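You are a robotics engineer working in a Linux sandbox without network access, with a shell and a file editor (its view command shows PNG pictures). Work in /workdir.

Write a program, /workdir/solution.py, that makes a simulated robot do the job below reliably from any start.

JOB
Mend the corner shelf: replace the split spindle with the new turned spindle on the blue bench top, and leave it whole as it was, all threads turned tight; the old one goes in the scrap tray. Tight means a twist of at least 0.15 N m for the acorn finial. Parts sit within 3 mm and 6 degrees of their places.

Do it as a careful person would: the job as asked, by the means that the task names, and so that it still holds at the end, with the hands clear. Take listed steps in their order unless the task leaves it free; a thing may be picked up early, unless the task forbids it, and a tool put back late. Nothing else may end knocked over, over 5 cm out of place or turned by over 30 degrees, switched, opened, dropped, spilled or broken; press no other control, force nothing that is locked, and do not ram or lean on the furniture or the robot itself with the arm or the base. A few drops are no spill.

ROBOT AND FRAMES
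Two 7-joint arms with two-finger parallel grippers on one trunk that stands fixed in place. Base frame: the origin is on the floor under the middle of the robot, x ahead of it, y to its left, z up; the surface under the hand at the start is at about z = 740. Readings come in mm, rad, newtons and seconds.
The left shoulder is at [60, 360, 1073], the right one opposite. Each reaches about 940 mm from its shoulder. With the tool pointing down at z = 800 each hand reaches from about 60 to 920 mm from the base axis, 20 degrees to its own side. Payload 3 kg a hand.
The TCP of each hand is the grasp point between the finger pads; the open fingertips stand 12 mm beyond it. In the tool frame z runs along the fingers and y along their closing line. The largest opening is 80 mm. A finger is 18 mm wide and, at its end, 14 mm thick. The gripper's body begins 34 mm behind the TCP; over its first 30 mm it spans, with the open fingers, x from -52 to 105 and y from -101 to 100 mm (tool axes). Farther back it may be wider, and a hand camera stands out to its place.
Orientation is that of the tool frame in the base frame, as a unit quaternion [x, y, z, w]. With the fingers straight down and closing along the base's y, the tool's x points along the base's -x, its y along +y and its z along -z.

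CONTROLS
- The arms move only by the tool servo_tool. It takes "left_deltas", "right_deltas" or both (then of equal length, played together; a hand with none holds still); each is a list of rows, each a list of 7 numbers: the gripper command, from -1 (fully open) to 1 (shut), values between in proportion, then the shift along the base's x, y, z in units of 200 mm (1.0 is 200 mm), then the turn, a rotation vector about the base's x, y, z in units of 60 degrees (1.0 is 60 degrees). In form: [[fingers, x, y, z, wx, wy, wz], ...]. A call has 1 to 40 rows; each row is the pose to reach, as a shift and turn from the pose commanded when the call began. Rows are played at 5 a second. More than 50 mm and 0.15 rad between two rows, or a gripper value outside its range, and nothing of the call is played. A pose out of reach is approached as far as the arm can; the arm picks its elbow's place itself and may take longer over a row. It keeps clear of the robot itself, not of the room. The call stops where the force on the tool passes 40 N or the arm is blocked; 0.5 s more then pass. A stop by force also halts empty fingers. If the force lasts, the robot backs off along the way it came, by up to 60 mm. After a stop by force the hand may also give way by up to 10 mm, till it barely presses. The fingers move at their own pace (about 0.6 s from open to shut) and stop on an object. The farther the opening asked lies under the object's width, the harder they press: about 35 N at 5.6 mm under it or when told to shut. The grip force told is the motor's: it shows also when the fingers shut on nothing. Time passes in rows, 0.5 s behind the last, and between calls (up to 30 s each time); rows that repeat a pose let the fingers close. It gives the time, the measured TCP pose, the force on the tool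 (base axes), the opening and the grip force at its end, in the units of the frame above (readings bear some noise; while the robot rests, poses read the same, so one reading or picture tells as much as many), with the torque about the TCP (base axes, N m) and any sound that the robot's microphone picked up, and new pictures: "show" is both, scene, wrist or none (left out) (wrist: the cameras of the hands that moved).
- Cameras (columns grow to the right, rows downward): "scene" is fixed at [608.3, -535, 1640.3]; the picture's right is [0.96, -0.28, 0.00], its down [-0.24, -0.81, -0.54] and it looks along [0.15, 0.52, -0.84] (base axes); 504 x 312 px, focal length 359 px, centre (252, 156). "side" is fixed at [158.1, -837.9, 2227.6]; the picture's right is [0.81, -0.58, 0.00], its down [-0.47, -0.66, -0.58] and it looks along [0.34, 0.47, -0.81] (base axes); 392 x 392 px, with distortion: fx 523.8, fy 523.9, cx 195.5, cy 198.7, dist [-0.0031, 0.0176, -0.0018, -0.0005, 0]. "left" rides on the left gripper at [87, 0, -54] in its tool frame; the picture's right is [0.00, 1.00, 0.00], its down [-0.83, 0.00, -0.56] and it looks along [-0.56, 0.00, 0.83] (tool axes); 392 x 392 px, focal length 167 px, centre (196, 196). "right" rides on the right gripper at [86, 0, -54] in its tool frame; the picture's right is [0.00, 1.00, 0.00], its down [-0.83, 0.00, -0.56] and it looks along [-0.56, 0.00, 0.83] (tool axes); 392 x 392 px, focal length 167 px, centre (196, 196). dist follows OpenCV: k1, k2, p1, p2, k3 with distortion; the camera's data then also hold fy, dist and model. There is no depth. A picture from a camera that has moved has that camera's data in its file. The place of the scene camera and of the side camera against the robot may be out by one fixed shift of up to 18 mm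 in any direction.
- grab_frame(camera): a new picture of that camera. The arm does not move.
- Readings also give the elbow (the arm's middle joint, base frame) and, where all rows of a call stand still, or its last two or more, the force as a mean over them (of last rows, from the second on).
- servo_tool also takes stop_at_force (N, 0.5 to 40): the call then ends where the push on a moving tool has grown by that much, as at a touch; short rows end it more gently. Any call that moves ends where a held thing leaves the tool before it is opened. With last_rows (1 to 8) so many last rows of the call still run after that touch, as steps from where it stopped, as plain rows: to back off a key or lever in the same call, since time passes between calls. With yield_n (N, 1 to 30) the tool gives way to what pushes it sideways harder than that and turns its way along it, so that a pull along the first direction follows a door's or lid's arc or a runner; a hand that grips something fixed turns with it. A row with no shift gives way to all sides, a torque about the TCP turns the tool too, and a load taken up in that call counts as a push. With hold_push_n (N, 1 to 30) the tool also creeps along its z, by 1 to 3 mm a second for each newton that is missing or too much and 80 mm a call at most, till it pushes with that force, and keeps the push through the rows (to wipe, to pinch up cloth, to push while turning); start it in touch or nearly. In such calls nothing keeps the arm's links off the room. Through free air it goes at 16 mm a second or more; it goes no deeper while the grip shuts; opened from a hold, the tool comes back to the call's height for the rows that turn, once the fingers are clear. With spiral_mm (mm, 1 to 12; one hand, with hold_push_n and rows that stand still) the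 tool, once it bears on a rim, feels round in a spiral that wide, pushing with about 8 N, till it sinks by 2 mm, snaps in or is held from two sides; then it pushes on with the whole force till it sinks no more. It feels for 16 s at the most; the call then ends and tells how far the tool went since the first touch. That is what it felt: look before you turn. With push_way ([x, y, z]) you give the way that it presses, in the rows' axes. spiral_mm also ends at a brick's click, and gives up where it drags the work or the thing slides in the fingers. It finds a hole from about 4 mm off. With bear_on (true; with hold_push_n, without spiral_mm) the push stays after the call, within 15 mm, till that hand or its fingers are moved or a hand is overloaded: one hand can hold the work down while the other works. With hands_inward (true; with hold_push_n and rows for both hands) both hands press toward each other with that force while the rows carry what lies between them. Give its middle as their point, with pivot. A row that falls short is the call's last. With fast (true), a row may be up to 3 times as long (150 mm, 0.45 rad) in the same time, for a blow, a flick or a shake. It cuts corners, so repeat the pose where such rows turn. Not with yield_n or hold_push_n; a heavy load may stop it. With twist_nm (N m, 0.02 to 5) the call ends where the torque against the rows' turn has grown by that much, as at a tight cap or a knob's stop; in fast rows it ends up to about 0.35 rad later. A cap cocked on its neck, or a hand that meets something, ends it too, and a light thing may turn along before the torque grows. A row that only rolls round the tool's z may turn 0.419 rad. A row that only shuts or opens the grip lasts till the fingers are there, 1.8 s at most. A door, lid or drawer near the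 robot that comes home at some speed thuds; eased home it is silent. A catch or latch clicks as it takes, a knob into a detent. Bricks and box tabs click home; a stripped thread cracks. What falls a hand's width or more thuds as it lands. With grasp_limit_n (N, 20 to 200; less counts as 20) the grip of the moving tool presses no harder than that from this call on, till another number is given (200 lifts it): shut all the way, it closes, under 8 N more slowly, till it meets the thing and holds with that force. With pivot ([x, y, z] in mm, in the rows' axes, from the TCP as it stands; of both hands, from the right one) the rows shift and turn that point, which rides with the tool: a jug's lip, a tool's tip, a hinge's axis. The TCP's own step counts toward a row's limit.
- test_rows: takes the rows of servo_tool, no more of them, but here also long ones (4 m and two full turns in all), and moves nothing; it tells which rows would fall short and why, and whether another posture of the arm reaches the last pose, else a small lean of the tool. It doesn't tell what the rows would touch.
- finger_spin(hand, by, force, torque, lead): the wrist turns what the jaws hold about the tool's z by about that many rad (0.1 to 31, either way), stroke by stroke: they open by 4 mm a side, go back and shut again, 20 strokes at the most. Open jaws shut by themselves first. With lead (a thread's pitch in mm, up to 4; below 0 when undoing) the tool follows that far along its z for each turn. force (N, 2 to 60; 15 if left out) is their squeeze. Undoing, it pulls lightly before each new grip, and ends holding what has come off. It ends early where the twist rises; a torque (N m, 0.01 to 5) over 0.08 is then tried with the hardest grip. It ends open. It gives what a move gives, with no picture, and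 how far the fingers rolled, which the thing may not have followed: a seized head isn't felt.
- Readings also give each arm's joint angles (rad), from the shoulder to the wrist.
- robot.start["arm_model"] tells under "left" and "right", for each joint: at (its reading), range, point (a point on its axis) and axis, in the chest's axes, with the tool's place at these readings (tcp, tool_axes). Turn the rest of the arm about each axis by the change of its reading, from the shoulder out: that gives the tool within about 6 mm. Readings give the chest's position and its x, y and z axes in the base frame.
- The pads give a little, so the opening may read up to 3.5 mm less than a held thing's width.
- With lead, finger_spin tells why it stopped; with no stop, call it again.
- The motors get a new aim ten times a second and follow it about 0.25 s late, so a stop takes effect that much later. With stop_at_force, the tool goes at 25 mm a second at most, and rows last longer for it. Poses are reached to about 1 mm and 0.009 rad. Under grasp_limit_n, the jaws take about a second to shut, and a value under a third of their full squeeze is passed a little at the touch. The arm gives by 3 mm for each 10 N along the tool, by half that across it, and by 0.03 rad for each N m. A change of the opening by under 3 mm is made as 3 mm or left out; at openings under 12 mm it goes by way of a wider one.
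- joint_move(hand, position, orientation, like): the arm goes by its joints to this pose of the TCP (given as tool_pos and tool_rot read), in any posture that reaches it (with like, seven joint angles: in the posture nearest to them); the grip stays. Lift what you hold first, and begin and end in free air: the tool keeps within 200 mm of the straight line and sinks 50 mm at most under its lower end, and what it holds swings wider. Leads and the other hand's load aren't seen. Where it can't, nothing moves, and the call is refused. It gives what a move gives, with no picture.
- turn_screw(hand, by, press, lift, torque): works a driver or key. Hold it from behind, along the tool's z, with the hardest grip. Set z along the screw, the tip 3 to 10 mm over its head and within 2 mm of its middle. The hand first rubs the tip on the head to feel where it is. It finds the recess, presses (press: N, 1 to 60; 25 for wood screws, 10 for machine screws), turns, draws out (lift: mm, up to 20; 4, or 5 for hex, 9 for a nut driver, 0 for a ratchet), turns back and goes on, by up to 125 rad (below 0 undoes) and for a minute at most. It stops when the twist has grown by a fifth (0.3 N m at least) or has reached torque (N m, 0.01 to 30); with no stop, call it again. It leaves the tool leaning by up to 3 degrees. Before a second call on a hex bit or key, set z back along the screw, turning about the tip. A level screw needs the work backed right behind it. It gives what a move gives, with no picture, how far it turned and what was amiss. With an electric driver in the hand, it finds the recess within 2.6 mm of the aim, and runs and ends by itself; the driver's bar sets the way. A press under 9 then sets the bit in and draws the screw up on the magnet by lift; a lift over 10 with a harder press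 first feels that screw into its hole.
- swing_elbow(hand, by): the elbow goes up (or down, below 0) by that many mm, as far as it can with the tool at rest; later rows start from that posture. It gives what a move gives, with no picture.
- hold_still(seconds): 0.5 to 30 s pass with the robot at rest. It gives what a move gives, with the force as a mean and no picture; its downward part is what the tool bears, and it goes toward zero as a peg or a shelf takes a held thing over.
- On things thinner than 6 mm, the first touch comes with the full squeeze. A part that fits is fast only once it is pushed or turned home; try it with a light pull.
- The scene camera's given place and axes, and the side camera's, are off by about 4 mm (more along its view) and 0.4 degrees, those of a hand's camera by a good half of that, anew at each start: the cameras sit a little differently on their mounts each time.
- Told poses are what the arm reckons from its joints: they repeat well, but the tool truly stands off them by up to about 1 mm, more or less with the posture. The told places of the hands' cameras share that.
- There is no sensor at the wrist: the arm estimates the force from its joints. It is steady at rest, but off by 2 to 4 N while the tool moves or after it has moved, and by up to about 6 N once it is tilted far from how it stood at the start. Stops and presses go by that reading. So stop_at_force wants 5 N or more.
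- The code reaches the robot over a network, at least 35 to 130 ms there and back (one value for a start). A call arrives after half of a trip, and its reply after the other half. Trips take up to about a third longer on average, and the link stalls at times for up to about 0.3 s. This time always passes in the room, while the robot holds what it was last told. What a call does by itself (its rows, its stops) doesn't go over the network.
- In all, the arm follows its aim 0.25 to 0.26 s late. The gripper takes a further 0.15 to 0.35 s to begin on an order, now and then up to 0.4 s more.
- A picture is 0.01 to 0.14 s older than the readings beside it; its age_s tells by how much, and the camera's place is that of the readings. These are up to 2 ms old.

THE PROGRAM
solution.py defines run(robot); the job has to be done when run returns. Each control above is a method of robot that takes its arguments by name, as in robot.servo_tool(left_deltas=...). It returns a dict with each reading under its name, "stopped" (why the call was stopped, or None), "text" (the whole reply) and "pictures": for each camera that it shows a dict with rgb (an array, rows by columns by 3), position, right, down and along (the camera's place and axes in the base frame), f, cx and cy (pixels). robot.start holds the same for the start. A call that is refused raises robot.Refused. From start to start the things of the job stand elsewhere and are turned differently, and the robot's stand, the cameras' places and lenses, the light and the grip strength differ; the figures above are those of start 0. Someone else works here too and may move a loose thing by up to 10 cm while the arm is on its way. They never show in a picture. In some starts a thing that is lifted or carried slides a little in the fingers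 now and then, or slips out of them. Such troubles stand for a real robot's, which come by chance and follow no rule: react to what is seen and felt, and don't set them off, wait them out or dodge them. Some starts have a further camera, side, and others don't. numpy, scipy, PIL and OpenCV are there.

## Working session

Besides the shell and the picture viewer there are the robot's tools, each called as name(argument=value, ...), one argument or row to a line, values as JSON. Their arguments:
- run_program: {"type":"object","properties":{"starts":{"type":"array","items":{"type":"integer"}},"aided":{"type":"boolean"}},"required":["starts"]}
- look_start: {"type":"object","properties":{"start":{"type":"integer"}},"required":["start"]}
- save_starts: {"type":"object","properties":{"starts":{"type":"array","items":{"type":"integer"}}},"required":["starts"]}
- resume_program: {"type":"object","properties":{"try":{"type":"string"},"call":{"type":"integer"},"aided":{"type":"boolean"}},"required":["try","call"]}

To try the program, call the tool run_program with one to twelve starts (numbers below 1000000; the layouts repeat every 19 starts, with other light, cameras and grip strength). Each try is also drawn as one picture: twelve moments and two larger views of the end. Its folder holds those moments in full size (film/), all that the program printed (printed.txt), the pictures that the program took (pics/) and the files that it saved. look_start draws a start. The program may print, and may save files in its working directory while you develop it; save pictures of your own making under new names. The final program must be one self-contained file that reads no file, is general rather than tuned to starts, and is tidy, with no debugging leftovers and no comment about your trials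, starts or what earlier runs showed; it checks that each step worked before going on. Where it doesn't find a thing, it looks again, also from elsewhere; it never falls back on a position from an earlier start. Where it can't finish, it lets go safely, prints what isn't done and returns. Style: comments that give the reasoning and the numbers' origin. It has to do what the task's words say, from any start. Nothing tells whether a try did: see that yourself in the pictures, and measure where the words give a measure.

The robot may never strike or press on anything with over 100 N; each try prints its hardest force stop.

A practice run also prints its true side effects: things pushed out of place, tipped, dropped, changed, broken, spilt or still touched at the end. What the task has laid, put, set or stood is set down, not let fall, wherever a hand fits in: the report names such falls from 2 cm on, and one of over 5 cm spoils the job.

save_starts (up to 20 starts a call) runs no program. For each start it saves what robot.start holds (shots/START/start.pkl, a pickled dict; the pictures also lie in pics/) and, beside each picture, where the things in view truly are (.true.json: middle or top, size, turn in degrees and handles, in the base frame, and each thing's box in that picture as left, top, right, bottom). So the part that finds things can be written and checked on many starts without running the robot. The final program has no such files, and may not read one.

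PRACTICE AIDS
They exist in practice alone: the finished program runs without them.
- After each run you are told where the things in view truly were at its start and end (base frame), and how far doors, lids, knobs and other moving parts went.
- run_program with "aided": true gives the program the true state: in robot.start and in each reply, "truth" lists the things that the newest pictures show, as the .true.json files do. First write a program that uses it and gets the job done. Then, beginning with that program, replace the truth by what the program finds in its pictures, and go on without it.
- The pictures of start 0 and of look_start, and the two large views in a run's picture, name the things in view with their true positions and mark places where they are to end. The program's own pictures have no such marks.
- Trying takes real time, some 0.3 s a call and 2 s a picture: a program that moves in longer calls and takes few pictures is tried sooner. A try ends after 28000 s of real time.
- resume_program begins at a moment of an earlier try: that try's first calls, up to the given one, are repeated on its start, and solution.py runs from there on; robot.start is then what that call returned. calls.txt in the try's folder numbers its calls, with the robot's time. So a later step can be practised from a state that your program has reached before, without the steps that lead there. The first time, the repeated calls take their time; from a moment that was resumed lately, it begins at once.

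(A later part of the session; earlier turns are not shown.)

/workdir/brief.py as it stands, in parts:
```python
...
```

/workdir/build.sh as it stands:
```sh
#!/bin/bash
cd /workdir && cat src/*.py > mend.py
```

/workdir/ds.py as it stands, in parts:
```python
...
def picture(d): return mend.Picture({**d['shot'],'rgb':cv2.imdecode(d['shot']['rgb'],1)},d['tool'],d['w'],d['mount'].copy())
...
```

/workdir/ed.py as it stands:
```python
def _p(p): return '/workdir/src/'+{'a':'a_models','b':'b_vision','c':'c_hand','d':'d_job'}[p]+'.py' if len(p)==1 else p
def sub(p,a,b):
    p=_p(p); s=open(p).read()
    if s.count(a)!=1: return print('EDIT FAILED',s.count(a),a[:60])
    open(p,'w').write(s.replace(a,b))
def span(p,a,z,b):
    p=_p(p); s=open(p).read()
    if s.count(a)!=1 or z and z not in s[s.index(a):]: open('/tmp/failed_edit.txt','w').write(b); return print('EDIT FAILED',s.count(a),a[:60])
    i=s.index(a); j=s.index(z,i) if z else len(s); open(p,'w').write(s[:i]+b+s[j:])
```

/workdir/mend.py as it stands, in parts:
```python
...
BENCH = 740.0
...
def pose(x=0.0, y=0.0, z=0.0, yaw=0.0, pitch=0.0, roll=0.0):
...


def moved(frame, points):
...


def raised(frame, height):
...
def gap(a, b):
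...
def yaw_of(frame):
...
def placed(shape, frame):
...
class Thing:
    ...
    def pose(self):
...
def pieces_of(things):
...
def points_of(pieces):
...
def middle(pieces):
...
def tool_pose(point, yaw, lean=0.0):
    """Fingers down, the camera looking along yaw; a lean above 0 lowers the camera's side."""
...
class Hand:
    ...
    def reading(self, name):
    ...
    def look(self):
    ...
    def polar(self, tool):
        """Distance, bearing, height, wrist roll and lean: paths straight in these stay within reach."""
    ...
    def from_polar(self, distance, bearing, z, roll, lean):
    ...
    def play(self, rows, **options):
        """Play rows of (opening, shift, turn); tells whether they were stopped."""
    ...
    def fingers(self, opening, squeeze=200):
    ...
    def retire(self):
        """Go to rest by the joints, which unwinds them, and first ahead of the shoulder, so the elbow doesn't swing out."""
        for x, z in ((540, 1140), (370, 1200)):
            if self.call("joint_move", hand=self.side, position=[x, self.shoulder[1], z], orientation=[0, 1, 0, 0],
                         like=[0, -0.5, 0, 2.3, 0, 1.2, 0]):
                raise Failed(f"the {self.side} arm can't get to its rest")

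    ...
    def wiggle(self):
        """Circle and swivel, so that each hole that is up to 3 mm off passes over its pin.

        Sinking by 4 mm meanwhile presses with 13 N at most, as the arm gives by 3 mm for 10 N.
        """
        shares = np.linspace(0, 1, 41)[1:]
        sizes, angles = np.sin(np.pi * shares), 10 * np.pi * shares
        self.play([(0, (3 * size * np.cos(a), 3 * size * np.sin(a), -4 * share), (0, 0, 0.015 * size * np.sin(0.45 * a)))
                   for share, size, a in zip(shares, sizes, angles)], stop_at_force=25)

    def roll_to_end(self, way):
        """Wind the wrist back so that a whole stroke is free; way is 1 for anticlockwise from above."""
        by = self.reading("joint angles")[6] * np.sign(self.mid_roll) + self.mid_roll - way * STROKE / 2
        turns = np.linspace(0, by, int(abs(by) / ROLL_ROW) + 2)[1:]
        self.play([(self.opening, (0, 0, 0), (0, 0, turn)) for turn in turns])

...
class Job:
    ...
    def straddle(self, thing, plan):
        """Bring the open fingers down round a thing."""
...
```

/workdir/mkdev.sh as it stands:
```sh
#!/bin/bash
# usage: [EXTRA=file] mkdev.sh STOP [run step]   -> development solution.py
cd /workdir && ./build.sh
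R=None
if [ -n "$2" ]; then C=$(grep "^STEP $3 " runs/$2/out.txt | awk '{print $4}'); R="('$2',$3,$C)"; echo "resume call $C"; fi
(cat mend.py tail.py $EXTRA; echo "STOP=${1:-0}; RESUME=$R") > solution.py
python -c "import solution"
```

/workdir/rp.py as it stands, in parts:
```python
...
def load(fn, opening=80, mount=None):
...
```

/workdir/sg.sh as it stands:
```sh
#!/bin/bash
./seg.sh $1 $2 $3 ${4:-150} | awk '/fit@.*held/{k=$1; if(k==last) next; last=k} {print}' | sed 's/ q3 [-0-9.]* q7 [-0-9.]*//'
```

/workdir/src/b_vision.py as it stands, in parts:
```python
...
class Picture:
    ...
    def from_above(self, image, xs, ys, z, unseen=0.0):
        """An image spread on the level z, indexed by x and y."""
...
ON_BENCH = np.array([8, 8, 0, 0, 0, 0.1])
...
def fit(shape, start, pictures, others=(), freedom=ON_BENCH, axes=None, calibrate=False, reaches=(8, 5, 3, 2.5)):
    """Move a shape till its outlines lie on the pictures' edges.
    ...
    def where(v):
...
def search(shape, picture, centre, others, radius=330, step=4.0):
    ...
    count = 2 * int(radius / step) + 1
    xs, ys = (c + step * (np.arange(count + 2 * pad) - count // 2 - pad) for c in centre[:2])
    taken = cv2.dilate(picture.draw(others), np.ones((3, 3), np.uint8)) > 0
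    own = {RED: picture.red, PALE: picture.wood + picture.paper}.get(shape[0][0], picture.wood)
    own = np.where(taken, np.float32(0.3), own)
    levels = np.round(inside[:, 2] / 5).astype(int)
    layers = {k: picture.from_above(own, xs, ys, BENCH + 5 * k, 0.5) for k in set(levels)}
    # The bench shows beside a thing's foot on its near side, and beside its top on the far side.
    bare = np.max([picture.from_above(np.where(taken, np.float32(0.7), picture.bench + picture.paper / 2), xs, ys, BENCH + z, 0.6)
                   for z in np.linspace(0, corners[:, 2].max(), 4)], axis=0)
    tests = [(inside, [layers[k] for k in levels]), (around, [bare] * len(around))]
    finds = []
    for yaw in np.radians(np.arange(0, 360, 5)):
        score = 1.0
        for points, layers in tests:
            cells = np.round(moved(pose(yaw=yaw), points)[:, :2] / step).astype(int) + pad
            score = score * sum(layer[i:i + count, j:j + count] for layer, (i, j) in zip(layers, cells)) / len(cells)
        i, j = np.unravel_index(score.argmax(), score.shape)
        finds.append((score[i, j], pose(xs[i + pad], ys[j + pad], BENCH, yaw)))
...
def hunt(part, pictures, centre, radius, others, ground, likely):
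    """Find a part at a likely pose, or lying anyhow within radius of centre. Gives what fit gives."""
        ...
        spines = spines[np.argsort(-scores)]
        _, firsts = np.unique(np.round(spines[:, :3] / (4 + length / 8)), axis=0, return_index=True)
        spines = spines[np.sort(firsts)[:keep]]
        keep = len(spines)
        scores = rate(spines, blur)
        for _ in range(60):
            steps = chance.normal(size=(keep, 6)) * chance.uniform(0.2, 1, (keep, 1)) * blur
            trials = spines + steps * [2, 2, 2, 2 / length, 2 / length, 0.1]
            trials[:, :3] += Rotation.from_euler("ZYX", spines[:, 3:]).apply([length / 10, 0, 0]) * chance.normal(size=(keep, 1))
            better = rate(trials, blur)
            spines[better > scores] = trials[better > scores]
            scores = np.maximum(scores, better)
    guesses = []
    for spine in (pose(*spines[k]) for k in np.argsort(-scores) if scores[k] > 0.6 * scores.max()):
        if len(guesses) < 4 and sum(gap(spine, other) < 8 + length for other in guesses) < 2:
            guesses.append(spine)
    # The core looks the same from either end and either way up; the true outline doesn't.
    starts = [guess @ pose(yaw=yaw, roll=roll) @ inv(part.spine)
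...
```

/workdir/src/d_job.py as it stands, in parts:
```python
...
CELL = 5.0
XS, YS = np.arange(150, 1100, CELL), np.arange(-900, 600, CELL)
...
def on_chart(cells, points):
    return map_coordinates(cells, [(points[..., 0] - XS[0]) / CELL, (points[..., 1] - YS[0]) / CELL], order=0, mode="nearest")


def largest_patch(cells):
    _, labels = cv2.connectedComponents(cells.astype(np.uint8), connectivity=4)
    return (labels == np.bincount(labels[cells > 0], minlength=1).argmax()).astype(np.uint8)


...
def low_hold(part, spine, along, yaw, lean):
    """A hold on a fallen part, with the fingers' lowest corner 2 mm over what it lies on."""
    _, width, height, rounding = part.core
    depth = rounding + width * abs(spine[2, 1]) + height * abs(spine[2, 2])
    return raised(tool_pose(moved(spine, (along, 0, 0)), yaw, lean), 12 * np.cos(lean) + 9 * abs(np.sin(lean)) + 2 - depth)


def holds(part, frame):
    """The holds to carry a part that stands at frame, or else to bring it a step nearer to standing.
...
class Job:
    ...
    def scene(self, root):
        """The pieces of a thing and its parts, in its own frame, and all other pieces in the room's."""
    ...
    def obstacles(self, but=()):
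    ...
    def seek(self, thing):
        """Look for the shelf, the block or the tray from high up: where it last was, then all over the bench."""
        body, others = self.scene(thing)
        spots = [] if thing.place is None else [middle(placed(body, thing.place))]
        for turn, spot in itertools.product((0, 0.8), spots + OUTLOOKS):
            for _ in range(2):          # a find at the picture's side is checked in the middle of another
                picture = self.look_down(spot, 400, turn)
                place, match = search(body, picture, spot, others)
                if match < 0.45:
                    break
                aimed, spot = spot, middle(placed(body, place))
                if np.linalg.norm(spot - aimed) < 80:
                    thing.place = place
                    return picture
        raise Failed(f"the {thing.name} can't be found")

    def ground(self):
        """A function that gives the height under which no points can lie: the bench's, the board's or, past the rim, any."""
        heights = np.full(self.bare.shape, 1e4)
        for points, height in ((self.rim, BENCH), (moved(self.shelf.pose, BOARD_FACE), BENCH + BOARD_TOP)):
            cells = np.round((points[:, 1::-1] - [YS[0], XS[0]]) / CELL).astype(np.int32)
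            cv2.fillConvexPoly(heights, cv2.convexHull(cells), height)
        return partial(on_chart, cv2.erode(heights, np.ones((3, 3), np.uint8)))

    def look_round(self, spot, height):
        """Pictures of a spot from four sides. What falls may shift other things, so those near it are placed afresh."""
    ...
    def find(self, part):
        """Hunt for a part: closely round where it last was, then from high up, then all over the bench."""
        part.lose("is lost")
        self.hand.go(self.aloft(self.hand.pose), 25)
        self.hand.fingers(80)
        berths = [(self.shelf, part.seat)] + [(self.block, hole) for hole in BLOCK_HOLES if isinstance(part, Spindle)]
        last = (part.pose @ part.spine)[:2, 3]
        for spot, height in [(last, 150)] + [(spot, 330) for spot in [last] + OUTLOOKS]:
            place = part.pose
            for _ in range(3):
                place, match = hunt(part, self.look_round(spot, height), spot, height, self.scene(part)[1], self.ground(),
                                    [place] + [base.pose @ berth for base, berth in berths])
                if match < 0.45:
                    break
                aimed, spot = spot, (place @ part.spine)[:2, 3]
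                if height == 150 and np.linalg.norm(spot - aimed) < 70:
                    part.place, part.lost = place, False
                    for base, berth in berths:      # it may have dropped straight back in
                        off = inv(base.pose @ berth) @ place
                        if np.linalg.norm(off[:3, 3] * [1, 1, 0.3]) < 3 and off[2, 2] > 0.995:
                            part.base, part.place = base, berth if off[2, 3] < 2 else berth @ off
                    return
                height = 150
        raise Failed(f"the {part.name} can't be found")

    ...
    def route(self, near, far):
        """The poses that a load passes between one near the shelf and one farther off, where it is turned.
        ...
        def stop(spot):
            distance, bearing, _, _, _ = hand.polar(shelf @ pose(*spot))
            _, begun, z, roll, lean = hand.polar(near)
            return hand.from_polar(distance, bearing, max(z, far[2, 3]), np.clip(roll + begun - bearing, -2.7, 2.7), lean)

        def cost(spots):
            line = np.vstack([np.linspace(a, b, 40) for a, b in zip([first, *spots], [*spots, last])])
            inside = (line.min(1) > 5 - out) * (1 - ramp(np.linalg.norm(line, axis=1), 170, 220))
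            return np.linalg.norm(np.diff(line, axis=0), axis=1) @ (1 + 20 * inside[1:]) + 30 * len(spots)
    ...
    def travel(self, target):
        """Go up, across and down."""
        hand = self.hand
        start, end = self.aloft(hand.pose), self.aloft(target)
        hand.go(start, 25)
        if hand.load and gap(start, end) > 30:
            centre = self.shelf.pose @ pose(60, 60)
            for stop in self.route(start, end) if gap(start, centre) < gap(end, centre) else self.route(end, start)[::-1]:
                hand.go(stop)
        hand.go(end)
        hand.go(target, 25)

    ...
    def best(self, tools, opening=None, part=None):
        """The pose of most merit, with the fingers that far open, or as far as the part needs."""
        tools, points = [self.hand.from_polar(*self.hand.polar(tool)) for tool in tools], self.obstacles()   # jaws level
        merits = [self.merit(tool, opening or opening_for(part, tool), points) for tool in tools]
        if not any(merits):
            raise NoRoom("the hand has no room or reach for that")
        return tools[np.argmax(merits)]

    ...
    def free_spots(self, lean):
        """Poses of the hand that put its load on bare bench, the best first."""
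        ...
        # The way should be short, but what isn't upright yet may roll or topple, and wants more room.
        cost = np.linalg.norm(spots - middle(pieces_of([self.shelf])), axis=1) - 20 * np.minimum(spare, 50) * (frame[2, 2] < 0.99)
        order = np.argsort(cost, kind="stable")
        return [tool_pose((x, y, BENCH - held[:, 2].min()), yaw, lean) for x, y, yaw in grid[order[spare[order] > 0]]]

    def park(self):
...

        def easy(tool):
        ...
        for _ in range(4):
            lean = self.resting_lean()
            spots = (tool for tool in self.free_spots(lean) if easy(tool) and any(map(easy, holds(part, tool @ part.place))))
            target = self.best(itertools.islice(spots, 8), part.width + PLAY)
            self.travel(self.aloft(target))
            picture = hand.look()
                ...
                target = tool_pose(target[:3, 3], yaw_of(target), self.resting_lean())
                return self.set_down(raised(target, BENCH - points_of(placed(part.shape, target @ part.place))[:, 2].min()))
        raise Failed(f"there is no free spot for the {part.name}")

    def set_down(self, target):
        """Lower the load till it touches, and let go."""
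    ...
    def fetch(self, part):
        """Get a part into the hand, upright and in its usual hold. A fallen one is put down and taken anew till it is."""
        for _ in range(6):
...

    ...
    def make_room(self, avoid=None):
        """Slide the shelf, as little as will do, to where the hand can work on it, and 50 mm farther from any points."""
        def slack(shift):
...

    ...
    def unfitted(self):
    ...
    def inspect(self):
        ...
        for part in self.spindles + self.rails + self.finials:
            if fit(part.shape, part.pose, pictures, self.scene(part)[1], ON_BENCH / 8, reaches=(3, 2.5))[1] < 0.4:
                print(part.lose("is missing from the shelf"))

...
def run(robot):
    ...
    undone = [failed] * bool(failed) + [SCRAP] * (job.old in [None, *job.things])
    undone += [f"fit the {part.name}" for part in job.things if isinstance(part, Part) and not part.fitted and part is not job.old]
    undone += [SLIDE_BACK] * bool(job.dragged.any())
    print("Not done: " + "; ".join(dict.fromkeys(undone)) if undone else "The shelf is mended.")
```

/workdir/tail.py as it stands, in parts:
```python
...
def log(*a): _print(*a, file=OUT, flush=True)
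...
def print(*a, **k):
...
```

```bash
cd /workdir; python brief.py 037; grep -B12 "fingers met" runs/037_start254/out.txt | sed 's/ q3 [-0-9.]* q7 [-0-9.]*//' | cut -c1-170;  grep -h -A3 "'torque': 0.2" runs/037_start218/out.txt | sed 's/ q3 [-0-9.]* //' | cut -c1-300 | head -20
```

```text
037_start205 | s.shelf 0.93@22, s.tray 0.0@8, s.block 0.94@14, f.shelf 0.63@26, fh.acorn 0.85@65, fh.rail 0.73@165, fh.spindle 0.73@187, f.tray 0.76@194, f.block 0.98@203, f.rail 0.79@416, f.acorn 0.81@412, f.spindle 0.92@416 | blem [0.012, 0.02, 0.215] | pin [0.3, 0.2, 0.8, 0.4, 1.3] | wiggles 1
037_start211 | s.shelf 0.79@4, s.tray 0.84@10, s.block 0.83@14, f.shelf 0.69@384, fh.acorn 0.84@94, fh.rail 0.69@242, fh.spindle 0.54@178, f.tray 0.65@184, f.block 0.95@195, f.rail 0.72@416, f.acorn 0.67@412, f.spindle 0.7@416 | blem [0.02, 0.028, 0.214] | pin [0.4, 0.3, 0.4, 3.0, 0.8] | wiggles 0
037_start218 | s.shelf 0.77@4, s.tray 0.5@7, s.block 0.86@9, f.shelf 0.5@21, fh.acorn 0.8@60, fh.rail 0.8@246, fh.spindle 0.6@215, f.tray 0.71@192, f.block 0.85@199, f.rail 0.82@234, f.acorn 0.91@289, f.spindle 0.97@395 | blem [0.008, 0.021, 0.198] | pin [1.0, 0.2, 0.8, 0.0, 0.2] | wiggles 0
037_start235 | s.shelf 0.9@4, s.tray 0.0@16, s.block 0.91@28, f.shelf 0.85@183, fh.acorn 0.83@94, fh.rail 0.8@162, fh.spindle 0.78@183, f.tray 0.73@188, f.block 0.98@197, f.rail 0.89@405, f.acorn 0.91@294, f.spindle 0.94@405 | blem [0.02, 0.027, 0.216] | pin [0.2, 0.4, 0.8, 0.3, 0.6] | wiggles 0
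037_start241 | s.shelf 0.98@6, s.tray 0.49@10, s.block 0.98@12, f.shelf 0.71@412, fh.acorn 0.52@362, fh.rail 0.64@146, fh.spindle 0.8@192, f.tray 0.8@174, f.block 0.88@336, f.rail 0.79@467, f.acorn 0.79@397, f.spindle 0.84@467 | blem [0.018, 0.022, 0.151] | pin [0.7, 1.3, 1.1, 3.1, 0.7] | wiggles 1
037_start254 | s.shelf 0.89@4, s.tray 0.0@16, s.block 0.97@28, f.shelf 0.78@142, fh.acorn 0.79@62, fh.rail 0.73@169, fh.spindle 0.54@220, f.tray 0.77@195, f.block 0.94@301, f.rail 0.0@290, f.acorn 0.79@443, f.spindle 0.95@447 | blem [0.001, 0.012, 0.17] | pin [0.4, 0.6, 0.8, 0.4, 0.7] | wiggles 0
   .264 562s r 13 [556.2, 22.1, 909.5] F [-1.4, -0.7, 0.4] w 80.1 0.1  
   .266 565s r 13 [492.6, -85.1, 910.2] F [-1.8, 0.2, -0.8] w 80.1 0.1  
   .268 569s r 13 [536.7, 17.8, 892.4] F [-1.3, -2.1, 1.5] w 80.1 0.0  
   .270 572s r 12 [488.0, -66.3, 892.2] F [-0.8, -0.2, 1.1] w 80.1 0.1  
  fit@265  shelf 0.97 [590.47 -70.44 740.   104.43] err [-0.69 -0.39 -0.01] 
   .272 575s r 10 [463.3, -370.1, 869.1] F [-0.2, -2.2, 1.0] w 80.1 0.0  
  fit@273  rail 0.95 [ 468.69 -372.57  740.07  149.51] err (array([-1.05, -0.57,  0.07]), 'tilt', 0.2, 0) 
   .274 577s r 4 [463.6, -368.7, 803.3] F [-0.5, -2.3, 1.9] w 80.1 0.2  
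  fit@275  rail 0.99 [ 468.87 -372.57  740.07  149.53] err (array([-0.87, -0.57,  0.07]), 'tilt', 0.2, 0) 
   .276 578s r 1 [463.6, -368.8, 803.4] F [-0.2, -2.2, 1.8] w 46.1 0.1 {'grasp_limit_n': 200} 
   .277 581s r 10 [464.0, -368.8, 770.2] F [-0.9, 0.8, 1.7] w 46.1 0.0 {'stop_at_force': 6} stopped in row 9 (right hand): the force on the tool changed by as much as was
   .278 582s r 3 [463.9, -368.7, 770.2] F [-2.1, 0.9, 2.6] w 46.1 0.6 {'stop_at_force': 6} stopped in row 2 (right hand): the force on the tool changed by as much as was 
PRINT Trying to fit the upper rail: the fingers met something on their way to the upper rail
   .316 667s r 0 [493.9, -276.9, 857.7]q7 -1.354 F [-0.9, -0.4, -4.3] w 39.6 0.1 {'by': 12, 'force': 15, 'torque': 0.2, 'lead': 1} fingers rolled: 5.48 | strokes: 4 | stopped: the twist at the wrist rose to the torque asked for
   .317 668s r 1 [493.9, -276.9, 857.7]q7 -1.354 F [-0.7, -0.5, -4.3] w 24.4 25.7 {'grasp_limit_n': 28} 
   .318 670s r 3 [493.8, -276.9, 857.6]q7 -1.225 F [-0.9, -0.8, -2.8] w 24.4 25.4  
   .319 671s r 1 [493.7, -276.9, 857.6]q7 -1.216 F [-1.1, -0.8, -2.7] w 47.5 0.0 {'grasp_limit_n': 200} 
--
   .351 774s r 0 [677.9, -207.7, 856.7]q7 -1.018 F [1.7, 0.1, 0.5] w 38.4 0.0 {'by': 12, 'force': 15, 'torque': 0.2, 'lead': 1} fingers rolled: 5.48 | strokes: 4 | stopped: the twist at the wrist rose to the torque asked for
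   .352 775s r 1 [677.9, -207.8, 856.6]q7 -1.018 F [1.6, -0.1, 0.4] w 24.2 27.1 {'grasp_limit_n': 28} 
   .353 776s r 3 [677.8, -207.9, 856.6]q7 -0.894 F [1.1, -0.5, -2.2] w 24.3 26.1  
   .354 777s r 1 [677.8, -207.9, 856.7]q7 -0.885 F [1.5, -0.1, -2.5] w 47.3 0.1 {'grasp_limit_n': 200} 
--
   .387 882s r 0 [608.9, -24.1, 856.5]q7 -1.112 F [-1.2, -0.4, -2.8] w 38.4 0.1 {'by': 12, 'force': 15, 'torque': 0.2, 'lead': 1} fingers rolled: 5.48 | strokes: 4 | stopped: the twist at the wrist rose to the torque asked for
   .388 884s r 1 [608.9, -24.1, 856.5]q7 -1.112 F [-0.1, 0.4, -2.8] w 24.2 26.4 {'grasp_limit_n': 28} 
   .389 885s r 3 [608.8, -24.2, 856.5]q7 -0.99 F [-1.2, -0.2, -2.1] w 24.3 26.5  
   .390 886s r 1 [608.8, -24.2, 856.5]q7 -0.979 F [-0.8, 0.0, -2.4] w 47.3 0.1 {'grasp_limit_n': 200} 
```

```bash
cd /workdir && cat > gauge.py <<'E'


# ---- measuring the finials' twist (development only)
def steps(self):
    for k in range(RESUME[1] - 1): yield "skip", None
    def gauge(f):
        hand = self.hand
        self.straddle(f, lambda: hand.from_polar(*hand.polar(raised(f.pose, f.hold))[:3], 0, 0))
        hand.fingers(0); o = []
        for k in range(9):
            hand.play([(0, (0, 0, 0), (0, 0, -0.035 * bool(k)))] * 3)
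            tz = hand.reading("wrist_torque")[2]; p = hand.look()
            t = min((t for t in p.truth if 'acorn' in t['name']), key=lambda t: np.linalg.norm(p.tool[:3, 3] - t['centre']))
            s = [t for t in p.truth if 'shelf' in t['name'] and 'leaf' not in t['name']][0]
            a = np.array([-np.degrees(yaw_of(hand.pose)), s['yaw'] - t['yaw'], -s['yaw'], tz])
            if not k: a0 = a
            o.append("%.0f/%.0f/%.0f/%.2f" % tuple(a - a0))
        print(f.name, 'hand/finial/shelf deg/Nm', round(a0[3], 2), *o[1:]); hand.fingers(47)
    for f in self.finials: yield "gauge", lambda: gauge(f)
Job.steps = steps
E
grep "^STEP" runs/037_start218/out.txt | tail -4; EXTRA=gauge.py ./mkdev.sh 0 037_start218 16
```

```text
STEP 15 call 391 real 1310: look the shelf over
STEP 16 call 401 real 1327: leave the shelf where it stood
STEP 17 call 413 real 1350: put down what the hand holds
STEP 18 call 413 real 1350: clear the hand away
resume call 401
```

resume_program(
  try="037_start218",
  call=401,
  aided=true,
)

```text
start 218: the program ran to its end; ended at 986 s after 88 calls; force stops 0; side effects: none; picture: runs/038_start218/film.png
truly, at the start (base frame, mm): galleried corner shelf middle [564.0, -148.0, 793.0], turned 112.0 degrees; turned spindle middle [677.0, -157.0, 790.0], turned 112.0 degrees; turned spindle middle [615.0, -360.0, 789.0], turned -90.0 degrees; turned spindle middle [640.0, -66.0, 790.0], turned 112.0 degrees; turned spindle middle [651.0, -221.0, 790.0], turned 112.0 degrees; turned spindle middle [605.0, -240.0, 790.0], turned 112.0 degrees; turned spindle middle [560.0, -259.0, 790.0], turned 112.0 degrees; lower gallery rail middle [658.0, -109.0, 829.0], turned 112.0 degrees; upper gallery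 rail middle [603.0, -241.0, 829.0], turned -158.0 degrees; acorn finial middle [696.0, -202.0, 857.0], turned 112.0 degrees; acorn finial middle [621.0, -20.0, 857.0], turned 112.0 degrees; acorn finial middle [514.0, -278.0, 857.0], turned 112.0 degrees; split spindle middle [659.0, -111.0, 790.0], turned 112.0 degrees; scrap tray top [615.0, 230.0, 744.0], turned -90.0 degrees; scrap tray middle [615.0, 230.0, 757.0], turned -90.0 degrees; shelf leaflet middle [883.0, -99.0, 873.0], turned -104.0 degrees
truly, at the end (base frame, mm): galleried corner shelf middle [549.0, -147.0, 793.0], turned 108.0 degrees; turned spindle middle [661.0, -165.0, 790.0], turned 108.0 degrees; turned spindle middle [646.0, -118.0, 790.0], turned -72.0 degrees; turned spindle middle [630.0, -71.0, 790.0], turned 109.0 degrees; turned spindle middle [630.0, -227.0, 790.0], turned 108.0 degrees; turned spindle middle [583.0, -243.0, 790.0], turned 108.0 degrees; turned spindle middle [536.0, -258.0, 790.0], turned 109.0 degrees; lower gallery rail middle [645.0, -116.0, 829.0], turned 108.0 degrees; upper gallery rail middle [582.0, -243.0, 829.0], turned -162.0 degrees; acorn finial middle [677.0, -212.0, 857.0], turned 110.0 degrees; acorn finial middle [615.0, -24.0, 857.0], turned 166.0 degrees; acorn finial middle [490.0, -273.0, 857.0], turned 9.0 degrees; split spindle middle [610.0, 236.0, 752.0], turned 80.0 degrees; scrap tray top [616.0, 231.0, 744.0], turned -90.0 degrees
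first finial hand/finial/shelf deg/Nm -0.07 2/0/1/0.30 4/2/1/0.26 6/3/1/0.30 8/5/1/0.17 10/5/1/0.34 12/6/1/0.23 14/6/1/0.30 16/6/1/0.23
corner finial hand/finial/shelf deg/Nm -0.13 2/-1/1/0.20 3/0/1/0.21 5/0/1/0.53 8/1/1/0.32 9/1/1/0.16 12/1/1/0.24 14/1/1/0.34 15/2/1/0.24
third finial hand/finial/shelf deg/Nm -0.29 2/0/0/0.18 4/0/0/0.32 6/0/1/0.16 8/0/1/0.17 10/0/1/0.27 12/0/1/0.06 14/0/1/0.22 15/0/1/0.49
Not done: leave the shelf where it stood
```

```bash
cd /workdir && grep -H "'torque': 0.2" runs/0{17,19,22,24,25,26,27,36,37}*/out.txt | sed 's/runs.\(.*\).out.txt.*rolled: \([-0-9.]*\) | strokes: \([0-9]*\)\(.*\)/\1 \2 \3 \4/' | awk '{k=$1; if(k!=last) printf "\n%s:", k; last=k; printf " %s/%s%s", $2,$3, ($0~/torque asked/?"":"?")}'; echo; grep -h "'torque': 0.2" runs/0*/out.txt | sed 's/.*strokes: [0-9]*//' | sort | uniq -c; grep -l "nip\|Nm" runs/0*/printed.txt | head
```

```text
017_start40: 5.48/4 5.48/4 9.512/5
017_start44: 8.622/5 6.039/4 5.48/4
017_start54: 5.48/4 5.48/5 5.48/4
017_start55: 5.48/4 5.672/4 5.917/4
019_start41: 5.48/4 0.035/2 5.48/4 0.035/2 5.48/4 0.489/2
019_start62: 5.48/4 5.672/4 5.48/4 2.007/2? 0.0/0? 0.0/0? 0.017/2
026_start0: 5.917/4 5.48/4
026_start3: 5.603/4 5.672/4 9.512/5
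027_start0: 5.48/4 5.498/4 5.48/4
027_start42: 5.48/4 5.48/4 5.48/4
027_start45: 5.131/5 5.48/4 5.48/4
036_start215: 5.48/4 5.498/4 5.672/4
036_start249: 5.48/4 5.48/4 5.672/4
037_start205: 5.48/4 5.48/4 5.48/4
037_start211: 5.48/4 5.463/4 5.48/4
037_start218: 5.48/4 5.48/4 5.48/4
037_start235: 5.48/4 5.48/4 5.48/4
037_start241: 5.48/4 5.48/4 5.463/4
037_start254: 5.48/4 5.48/4 5.48/4
      1  | stopped: the grip shut on nothing
      2  | stopped: the jaws are shut, and hold nothing
     63  | stopped: the twist at the wrist rose to the torque asked for
runs/038_start218/printed.txt
```

```bash
cd /workdir && python - <<'E'
import pickle
f=open('runs/038_start218/log.pkl','rb'); last=None
while True:
    try: n,k,v=pickle.load(f)
    except EOFError: break
    if n=='grab_frame':
        a=[(t['centre'][:2]) for t in v['truth'] if 'acorn' in t['name']]
        if a!=last and len(a)==3: print(round(v['clock']),a); last=a
E
grep -h -B9 "rolled: 5.131" runs/027_start45/out.txt | sed 's/ q3 [-0-9.]* //' | cut -c1-150; EXTRA=gauge.py ./mkdev.sh 0 027_start45 16
```

```text
   .274 522s r 1 [402.1, -119.5, 879.2]q7 -3.484 F [-0.8, 0.5, 0.0] w 24.5 32.9  
   .275 525s r 9 [401.7, -119.1, 863.3]q7 -3.417 F [-0.1, 1.7, 1.3] w 24.5 32.8 {'stop_at_force': 6} stopped in row 9 (right hand): the force on the t
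   .276 532s r 29 [402.1, -119.2, 862.2]q7 -3.438 F [-0.6, 0.5, -0.1] w 35.6 0.0 {'grasp_limit_n': 20} 
   .277 539s r 29 [402.3, -119.3, 861.2]q7 -3.435 F [-0.5, 1.5, 1.3] w 36.4 0.0 {'grasp_limit_n': 20} 
   .278 546s r 29 [401.8, -119.0, 861.3]q7 -3.419 F [-1.8, 0.8, -0.5] w 36.0 0.1 {'grasp_limit_n': 20} 
   .279 553s r 29 [401.9, -118.7, 859.2]q7 -3.428 F [-2.1, 0.8, 0.4] w 36.0 0.1 {'grasp_limit_n': 20} 
   .280 561s r 29 [401.5, -118.9, 858.7]q7 -3.426 F [-0.6, 1.0, 0.3] w 36.4 0.0 {'grasp_limit_n': 20} 
   .281 568s r 29 [401.2, -118.9, 858.3]q7 -3.421 F [-0.5, -0.4, -0.6] w 35.6 0.0 {'grasp_limit_n': 20} 
   .282 569s r 1 [401.5, -119.2, 858.0]q7 -3.423 F [0.3, 0.0, -0.3] w 24.8 32.9 {'grasp_limit_n': 200} 
   .283 603s r 0 [401.5, -119.5, 856.5]q7 -0.988 F [-0.4, 0.7, 0.9] w 38.9 0.1 {'by': 12, 'force': 15, 'torque': 0.2, 'lead': 1} fingers rolled: 5.131
resume call 371Traceback (most recent call last):
  File "<stdin>", line 8, in <module>
KeyError: 'clock'
```

```bash
cd /workdir && python - <<'E'
import pickle
f=open('runs/038_start218/log.pkl','rb'); last=None; i=0
while True:
    try: n,k,v=pickle.load(f); i+=1
    except EOFError: break
    if n=='grab_frame':
        a=[[int(x) for x in t['centre'][:2]] for t in v['truth'] if 'acorn' in t['name']]
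        if a!=last and len(a)==3: print(i,a,end='; '); last=a
E
```

```text
3 [[678, -208], [609, -24], [493, -277]]; 11 [[678, -208], [609, -24], [493, -278]]; 13 [[678, -209], [609, -24], [493, -278]]; 15 [[677, -209], [609, -24], [493, -277]]; 19 [[678, -210], [611, -24], [493, -277]]; 21 [[679, -210], [612, -25], [493, -277]]; 39 [[678, -210], [612, -25], [493, -277]]; 41 [[678, -210], [613, -25], [492, -276]]; 45 [[678, -211], [613, -25], [492, -275]]; 47 [[678, -211], [614, -25], [492, -275]]; 49 [[678, -211], [614, -25], [491, -275]]; 51 [[677, -211], [614, -25], [491, -275]]; 59 [[677, -212], [614, -25], [491, -275]]; 68 [[677, -211], [614, -25], [491, -274]]; 70 [[677, -211], [614, -24], [491, -274]]; 72 [[677, -211], [614, -24], [490, -274]]; 74 [[677, -211], [615, -24], [490, -273]]; 76 [[677, -211], [615, -24], [490, -274]]; 78 [[677, -212], [615, -25], [490, -273]]; 
```

resume_program(
  try="027_start45",
  call=371,
  aided=true,
)

```text
start 45: the program ran to its end; ended at 918 s after 85 calls; force stops 0; side effects: none; picture: runs/039_start45/film.png
truly, at the start (base frame, mm): galleried corner shelf middle [471.0, 4.0, 793.0], turned 104.0 degrees; turned spindle middle [582.0, -22.0, 790.0], turned 104.0 degrees; turned spindle middle [615.0, -260.0, 789.0], turned -90.0 degrees; turned spindle middle [558.0, 74.0, 790.0], turned 104.0 degrees; turned spindle middle [546.0, -81.0, 790.0], turned 104.0 degrees; turned spindle middle [499.0, -94.0, 790.0], turned 104.0 degrees; turned spindle middle [451.0, -106.0, 790.0], turned 104.0 degrees; lower gallery rail middle [569.0, 28.0, 829.0], turned 104.0 degrees; upper gallery rail middle [497.0, -94.0, 829.0], turned -166.0 degrees; acorn finial middle [594.0, -69.0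, 857.0], turned 104.0 degrees; acorn finial middle [546.0, 122.0, 857.0], turned 104.0 degrees; acorn finial middle [403.0, -118.0, 857.0], turned 104.0 degrees; split spindle middle [570.0, 26.0, 790.0], turned 104.0 degrees; scrap tray top [761.0, 138.0, 744.0], turned -93.0 degrees; scrap tray middle [761.0, 138.0, 757.0], turned -93.0 degrees
truly, at the end (base frame, mm): galleried corner shelf middle [466.0, 3.0, 793.0], turned 103.0 degrees; turned spindle middle [576.0, -26.0, 790.0], turned 103.0 degrees; turned spindle middle [565.0, 22.0, 790.0], turned -111.0 degrees; turned spindle middle [555.0, 70.0, 790.0], turned 103.0 degrees; turned spindle middle [539.0, -85.0, 790.0], turned 103.0 degrees; turned spindle middle [491.0, -96.0, 790.0], turned 102.0 degrees; turned spindle middle [443.0, -106.0, 790.0], turned 102.0 degrees; lower gallery rail middle [565.0, 25.0, 829.0], turned 103.0 degrees; upper gallery rail middle [489.0, -96.0, 829.0], turned -167.0 degrees; acorn finial middle [587.0, -74.0, 857.0], turned 165.0 degrees; acorn finial middle [544.0, 118.0, 857.0], turned 120.0 degrees; acorn finial middle [395.0, -117.0, 857.0], turned -11.0 degrees; split spindle middle [757.0, 136.0, 752.0], turned -70.0 degrees; scrap tray top [762.0, 139.0, 744.0], turned -94.0 degrees
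first finial hand/finial/shelf deg/Nm 0.08 2/1/0/0.34 4/1/0/0.22 6/2/0/0.17 8/2/0/0.18 10/2/0/0.24 12/2/0/0.17 14/2/0/0.22 16/4/0/0.49
corner finial hand/finial/shelf deg/Nm 0.07 1/0/0/0.24 3/1/0/0.16 6/1/0/0.19 8/1/0/0.23 9/1/0/0.11 11/1/0/0.32 13/2/0/0.31 15/4/0/0.21
third finial hand/finial/shelf deg/Nm 0.09 1/0/0/0.19 3/0/0/0.15 5/0/0/-0.02 8/0/0/0.04 9/0/0/0.05 12/1/0/0.19 13/2/0/0.29 15/4/0/0.39
The shelf is mended.
```

```bash
cd /workdir && cat > t27.py <<'E'
import pickle,glob,numpy as np
def items(fn):
    with open(fn,'rb') as f:
        while True:
            try: yield pickle.load(f)
            except Exception: return
for r in ('038_start218','039_start45'):
    free=[];load=[];g=[]
    for n,k,v in items(f'runs/{r}/log.pkl'):
        if n!='servo_tool': continue
        d=k['right_deltas']; t=v['right_wrist_torque'][2]
        if len(d)==3 and d[0]==d[2] and d[0][6]<0: load.append(t); g.append(v['right_gripper_force'])
        elif v['right_grip_width']>30: free.append(t)
    print(r,'free %.3f±%.3f n=%d'%(np.mean(free),np.std(free),len(free)),'load %.3f±%.3f'%(np.mean(load),np.std(load)),'grip',np.mean(g))
for f in sorted(glob.glob('runs/03[67]*/log.pkl')):
    free=[];load=[];g=[];G=[]
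    for n,k,v in items(f):
        if n!='servo_tool' or 'right_deltas' not in k: continue
        d=k['right_deltas']; t=v['right_wrist_torque'][2]
        if len(d)==3 and abs(d[2][6]*np.pi/3+0.15)<1e-6: load.append(t); g.append(v['right_gripper_force'])
        elif v['right_grip_width']>30: free.append(t)
        elif len(d)==1 and k.get('grasp_limit_n')==200 and v['right_grip_width']>20: G.append(v['right_gripper_force'])
    print(f[5:17],'free %.3f±%.3f'%(np.mean(free),np.std(free)),load,g,np.median(G))
E
python t27.py
```

```text
038_start218 free -0.148±0.081 n=26 load 0.097±0.148 grip 33.79583333333334
039_start45 free 0.086±0.090 n=23 load 0.292±0.108 grip 32.895833333333336
036_start215 free 0.258±0.092 [0.57, 0.59, 0.55] [26.3, 26.8, 26.1] 33.75
036_start249 free 0.063±0.075 [0.44, 0.5, 0.23] [28.8, 29.5, 29.4] 28.75
037_start205 free 0.138±0.094 [0.35, 0.43, 0.39] [25.5, 25.6, 25.9] 43.95
037_start211 free 0.167±0.090 [0.51, 0.54, 0.31] [28.7, 28.8, 29.4] 28.9
037_start218 free -0.105±0.091 [0.24, 0.08, 0.2] [25.4, 26.1, 26.5] 33.849999999999994
037_start235 free 0.060±0.071 [0.5, 0.33, 0.38] [25.5, 25.2, 24.9] 31.85
037_start241 free -0.000±0.097 [0.23, 0.26, 0.18] [24.6, 24.9, 24.4] 41.9
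037_start254 free -0.036±0.102 [0.19, 0.37, 0.35] [22.7, 22.9, 23.4] 37.849999999999994
```

```bash
cd /workdir && cp -r src src_v2 && python - <<'E'
from ed import *
# ---- long lines
span('b','    bare = np.max([picture.from_above(np.where','    tests = [(inside','''    bench = np.where(taken, np.float32(0.7), picture.bench + picture.paper / 2)
    heights = BENCH + np.linspace(0, corners[:, 2].max(), 4)
    bare = np.max([picture.from_above(bench, xs, ys, z, 0.6) for z in heights], axis=0)
''')
sub('b','''            trials[:, :3] += Rotation.from_euler("ZYX", spines[:, 3:]).apply([length / 10, 0, 0]) * chance.normal(size=(keep, 1))
''','''            lengthwise = Rotation.from_euler("ZYX", spines[:, 3:]).apply([length / 10, 0, 0])
            trials[:, :3] += lengthwise * chance.normal(size=(keep, 1))
''')
sub('c','"""Go to rest by the joints, which unwinds them, and first ahead of the shoulder, so the elbow doesn\'t swing out."""',
 '"""Go to rest by the joints, which unwinds them; coming from straight ahead keeps the elbow in."""')
span('c','        self.play([(0, (3 * size * np.cos(a)','    def roll_to_end','''        rows = [(0, (3 * size * np.cos(a), 3 * size * np.sin(a), -4 * share), (0, 0, 0.015 * size * np.sin(0.45 * a)))
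                for share, size, a in zip(shares, sizes, angles)]
        self.play(rows, stop_at_force=25)

''')
span('d','    return map_coordinates(cells, [(points','\n\ndef largest_patch','''    indices = [(points[..., 0] - XS[0]) / CELL, (points[..., 1] - YS[0]) / CELL]
    return map_coordinates(cells, indices, order=0, mode="nearest")
''')
sub('d','''    return raised(tool_pose(moved(spine, (along, 0, 0)), yaw, lean), 12 * np.cos(lean) + 9 * abs(np.sin(lean)) + 2 - depth)
''','''    corner = 12 * np.cos(lean) + 9 * abs(np.sin(lean))      # a finger ends 12 mm past the TCP and is 18 mm wide
    return raised(tool_pose(moved(spine, (along, 0, 0)), yaw, lean), corner + 2 - depth)
''')
sub('d','"""A function that gives the height under which no points can lie: the bench\'s, the board\'s or, past the rim, any."""',
 '"""A function that gives the least height for points: the bench\'s, the board\'s or, past the rim, sky-high."""')
span('d','                place, match = hunt(part, self.look_round','                if match < 0.45:\n                    break\n                aimed, spot = spot, (place @','''                pictures = self.look_round(spot, height)
                likely = [place] + [base.pose @ berth for base, berth in berths]
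                place, match = hunt(part, pictures, spot, height, self.scene(part)[1], self.ground(), likely)
''')
span('d','            distance, bearing, _, _, _ = hand.polar(shelf @ pose(*spot))','\n        def cost(spots)','''            reach, bearing, _, _, _ = hand.polar(shelf @ pose(*spot))
            _, begun, z, roll, lean = hand.polar(near)
            return hand.from_polar(reach, bearing, max(z, far[2, 3]), np.clip(roll + begun - bearing, -2.7, 2.7), lean)
''')
sub('d','''            for stop in self.route(start, end) if gap(start, centre) < gap(end, centre) else self.route(end, start)[::-1]:
''','''            leaving = gap(start, centre) < gap(end, centre)
            for stop in self.route(start, end) if leaving else self.route(end, start)[::-1]:
''')
sub('d','''        tools, points = [self.hand.from_polar(*self.hand.polar(tool)) for tool in tools], self.obstacles()   # jaws level
''','''        tools = [self.hand.from_polar(*self.hand.polar(tool)) for tool in tools]    # this levels the jaws
        points = self.obstacles()
''')
span('d','        cost = np.linalg.norm(spots - middle(pieces_of([self.shelf])), axis=1) - 20','        return [tool_pose((x, y, BENCH - held','''        way = np.linalg.norm(spots - middle(pieces_of([self.shelf])), axis=1)
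        order = np.argsort(way - 20 * np.minimum(spare, 50) * (frame[2, 2] < 0.99), kind="stable")
''')
sub('d','''            spots = (tool for tool in self.free_spots(lean) if easy(tool) and any(map(easy, holds(part, tool @ part.place))))
''','''            spots = (tool for tool in self.free_spots(lean)
                     if easy(tool) and any(map(easy, holds(part, tool @ part.place))))
''')
sub('d','''                return self.set_down(raised(target, BENCH - points_of(placed(part.shape, target @ part.place))[:, 2].min()))
''','''                foot = points_of(placed(part.shape, target @ part.place))[:, 2].min()
                return self.set_down(raised(target, BENCH - foot))
''')
sub('d','"""Get a part into the hand, upright and in its usual hold. A fallen one is put down and taken anew till it is."""',
 '"""Get a part upright into the hand; a fallen one is put down and taken anew till it is."""')
sub('d','"""Slide the shelf, as little as will do, to where the hand can work on it, and 50 mm farther from any points."""',
 '"""Slide the shelf, as little as will do, to where the hand can work on it; with avoid, 50 mm away from it."""')
sub('d','''            if fit(part.shape, part.pose, pictures, self.scene(part)[1], ON_BENCH / 8, reaches=(3, 2.5))[1] < 0.4:
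''','''            _, match = fit(part.shape, part.pose, pictures, self.scene(part)[1], ON_BENCH / 8, reaches=(3, 2.5))
            if match < 0.4:
''')
sub('d','''    undone += [f"fit the {part.name}" for part in job.things if isinstance(part, Part) and not part.fitted and part is not job.old]
''','''    undone += [f"fit the {part.name}" for part in [job.new, *job.unfitted()] if not part.fitted]
''')
E
awk 'length>120{print FILENAME":"FNR": "length}' src/*.py; grep -n "0\.45\|0\.7\b\|0\.55\|0\.5)" src/d_job.py | grep "match\|least" | cut -c1-150
```

```text
src/d_job.py:721: 125
129:                if match < 0.45:
153:                if match > 0.7:
172:                if match < 0.45:
225:        if match < (0.65 if calibrate else 0.5):    # later on, a loose rail may lie on it
259:        if match > 0.55:
333:        hand, least = self.hand, 0.55 if thing is self.tray else 0.7
344:                if match < 0.45 or gap(place, root.pose) > 5:
350:            elif least > 0.45 or not isinstance(root, Part):    # a part just found on the board may show poorly
352:                least = 0.45
384:        least = 0.7 * (isinstance(part, Rail) and not part.base and not part.lost)
724:        if match > 0.7 and height > 3:
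```

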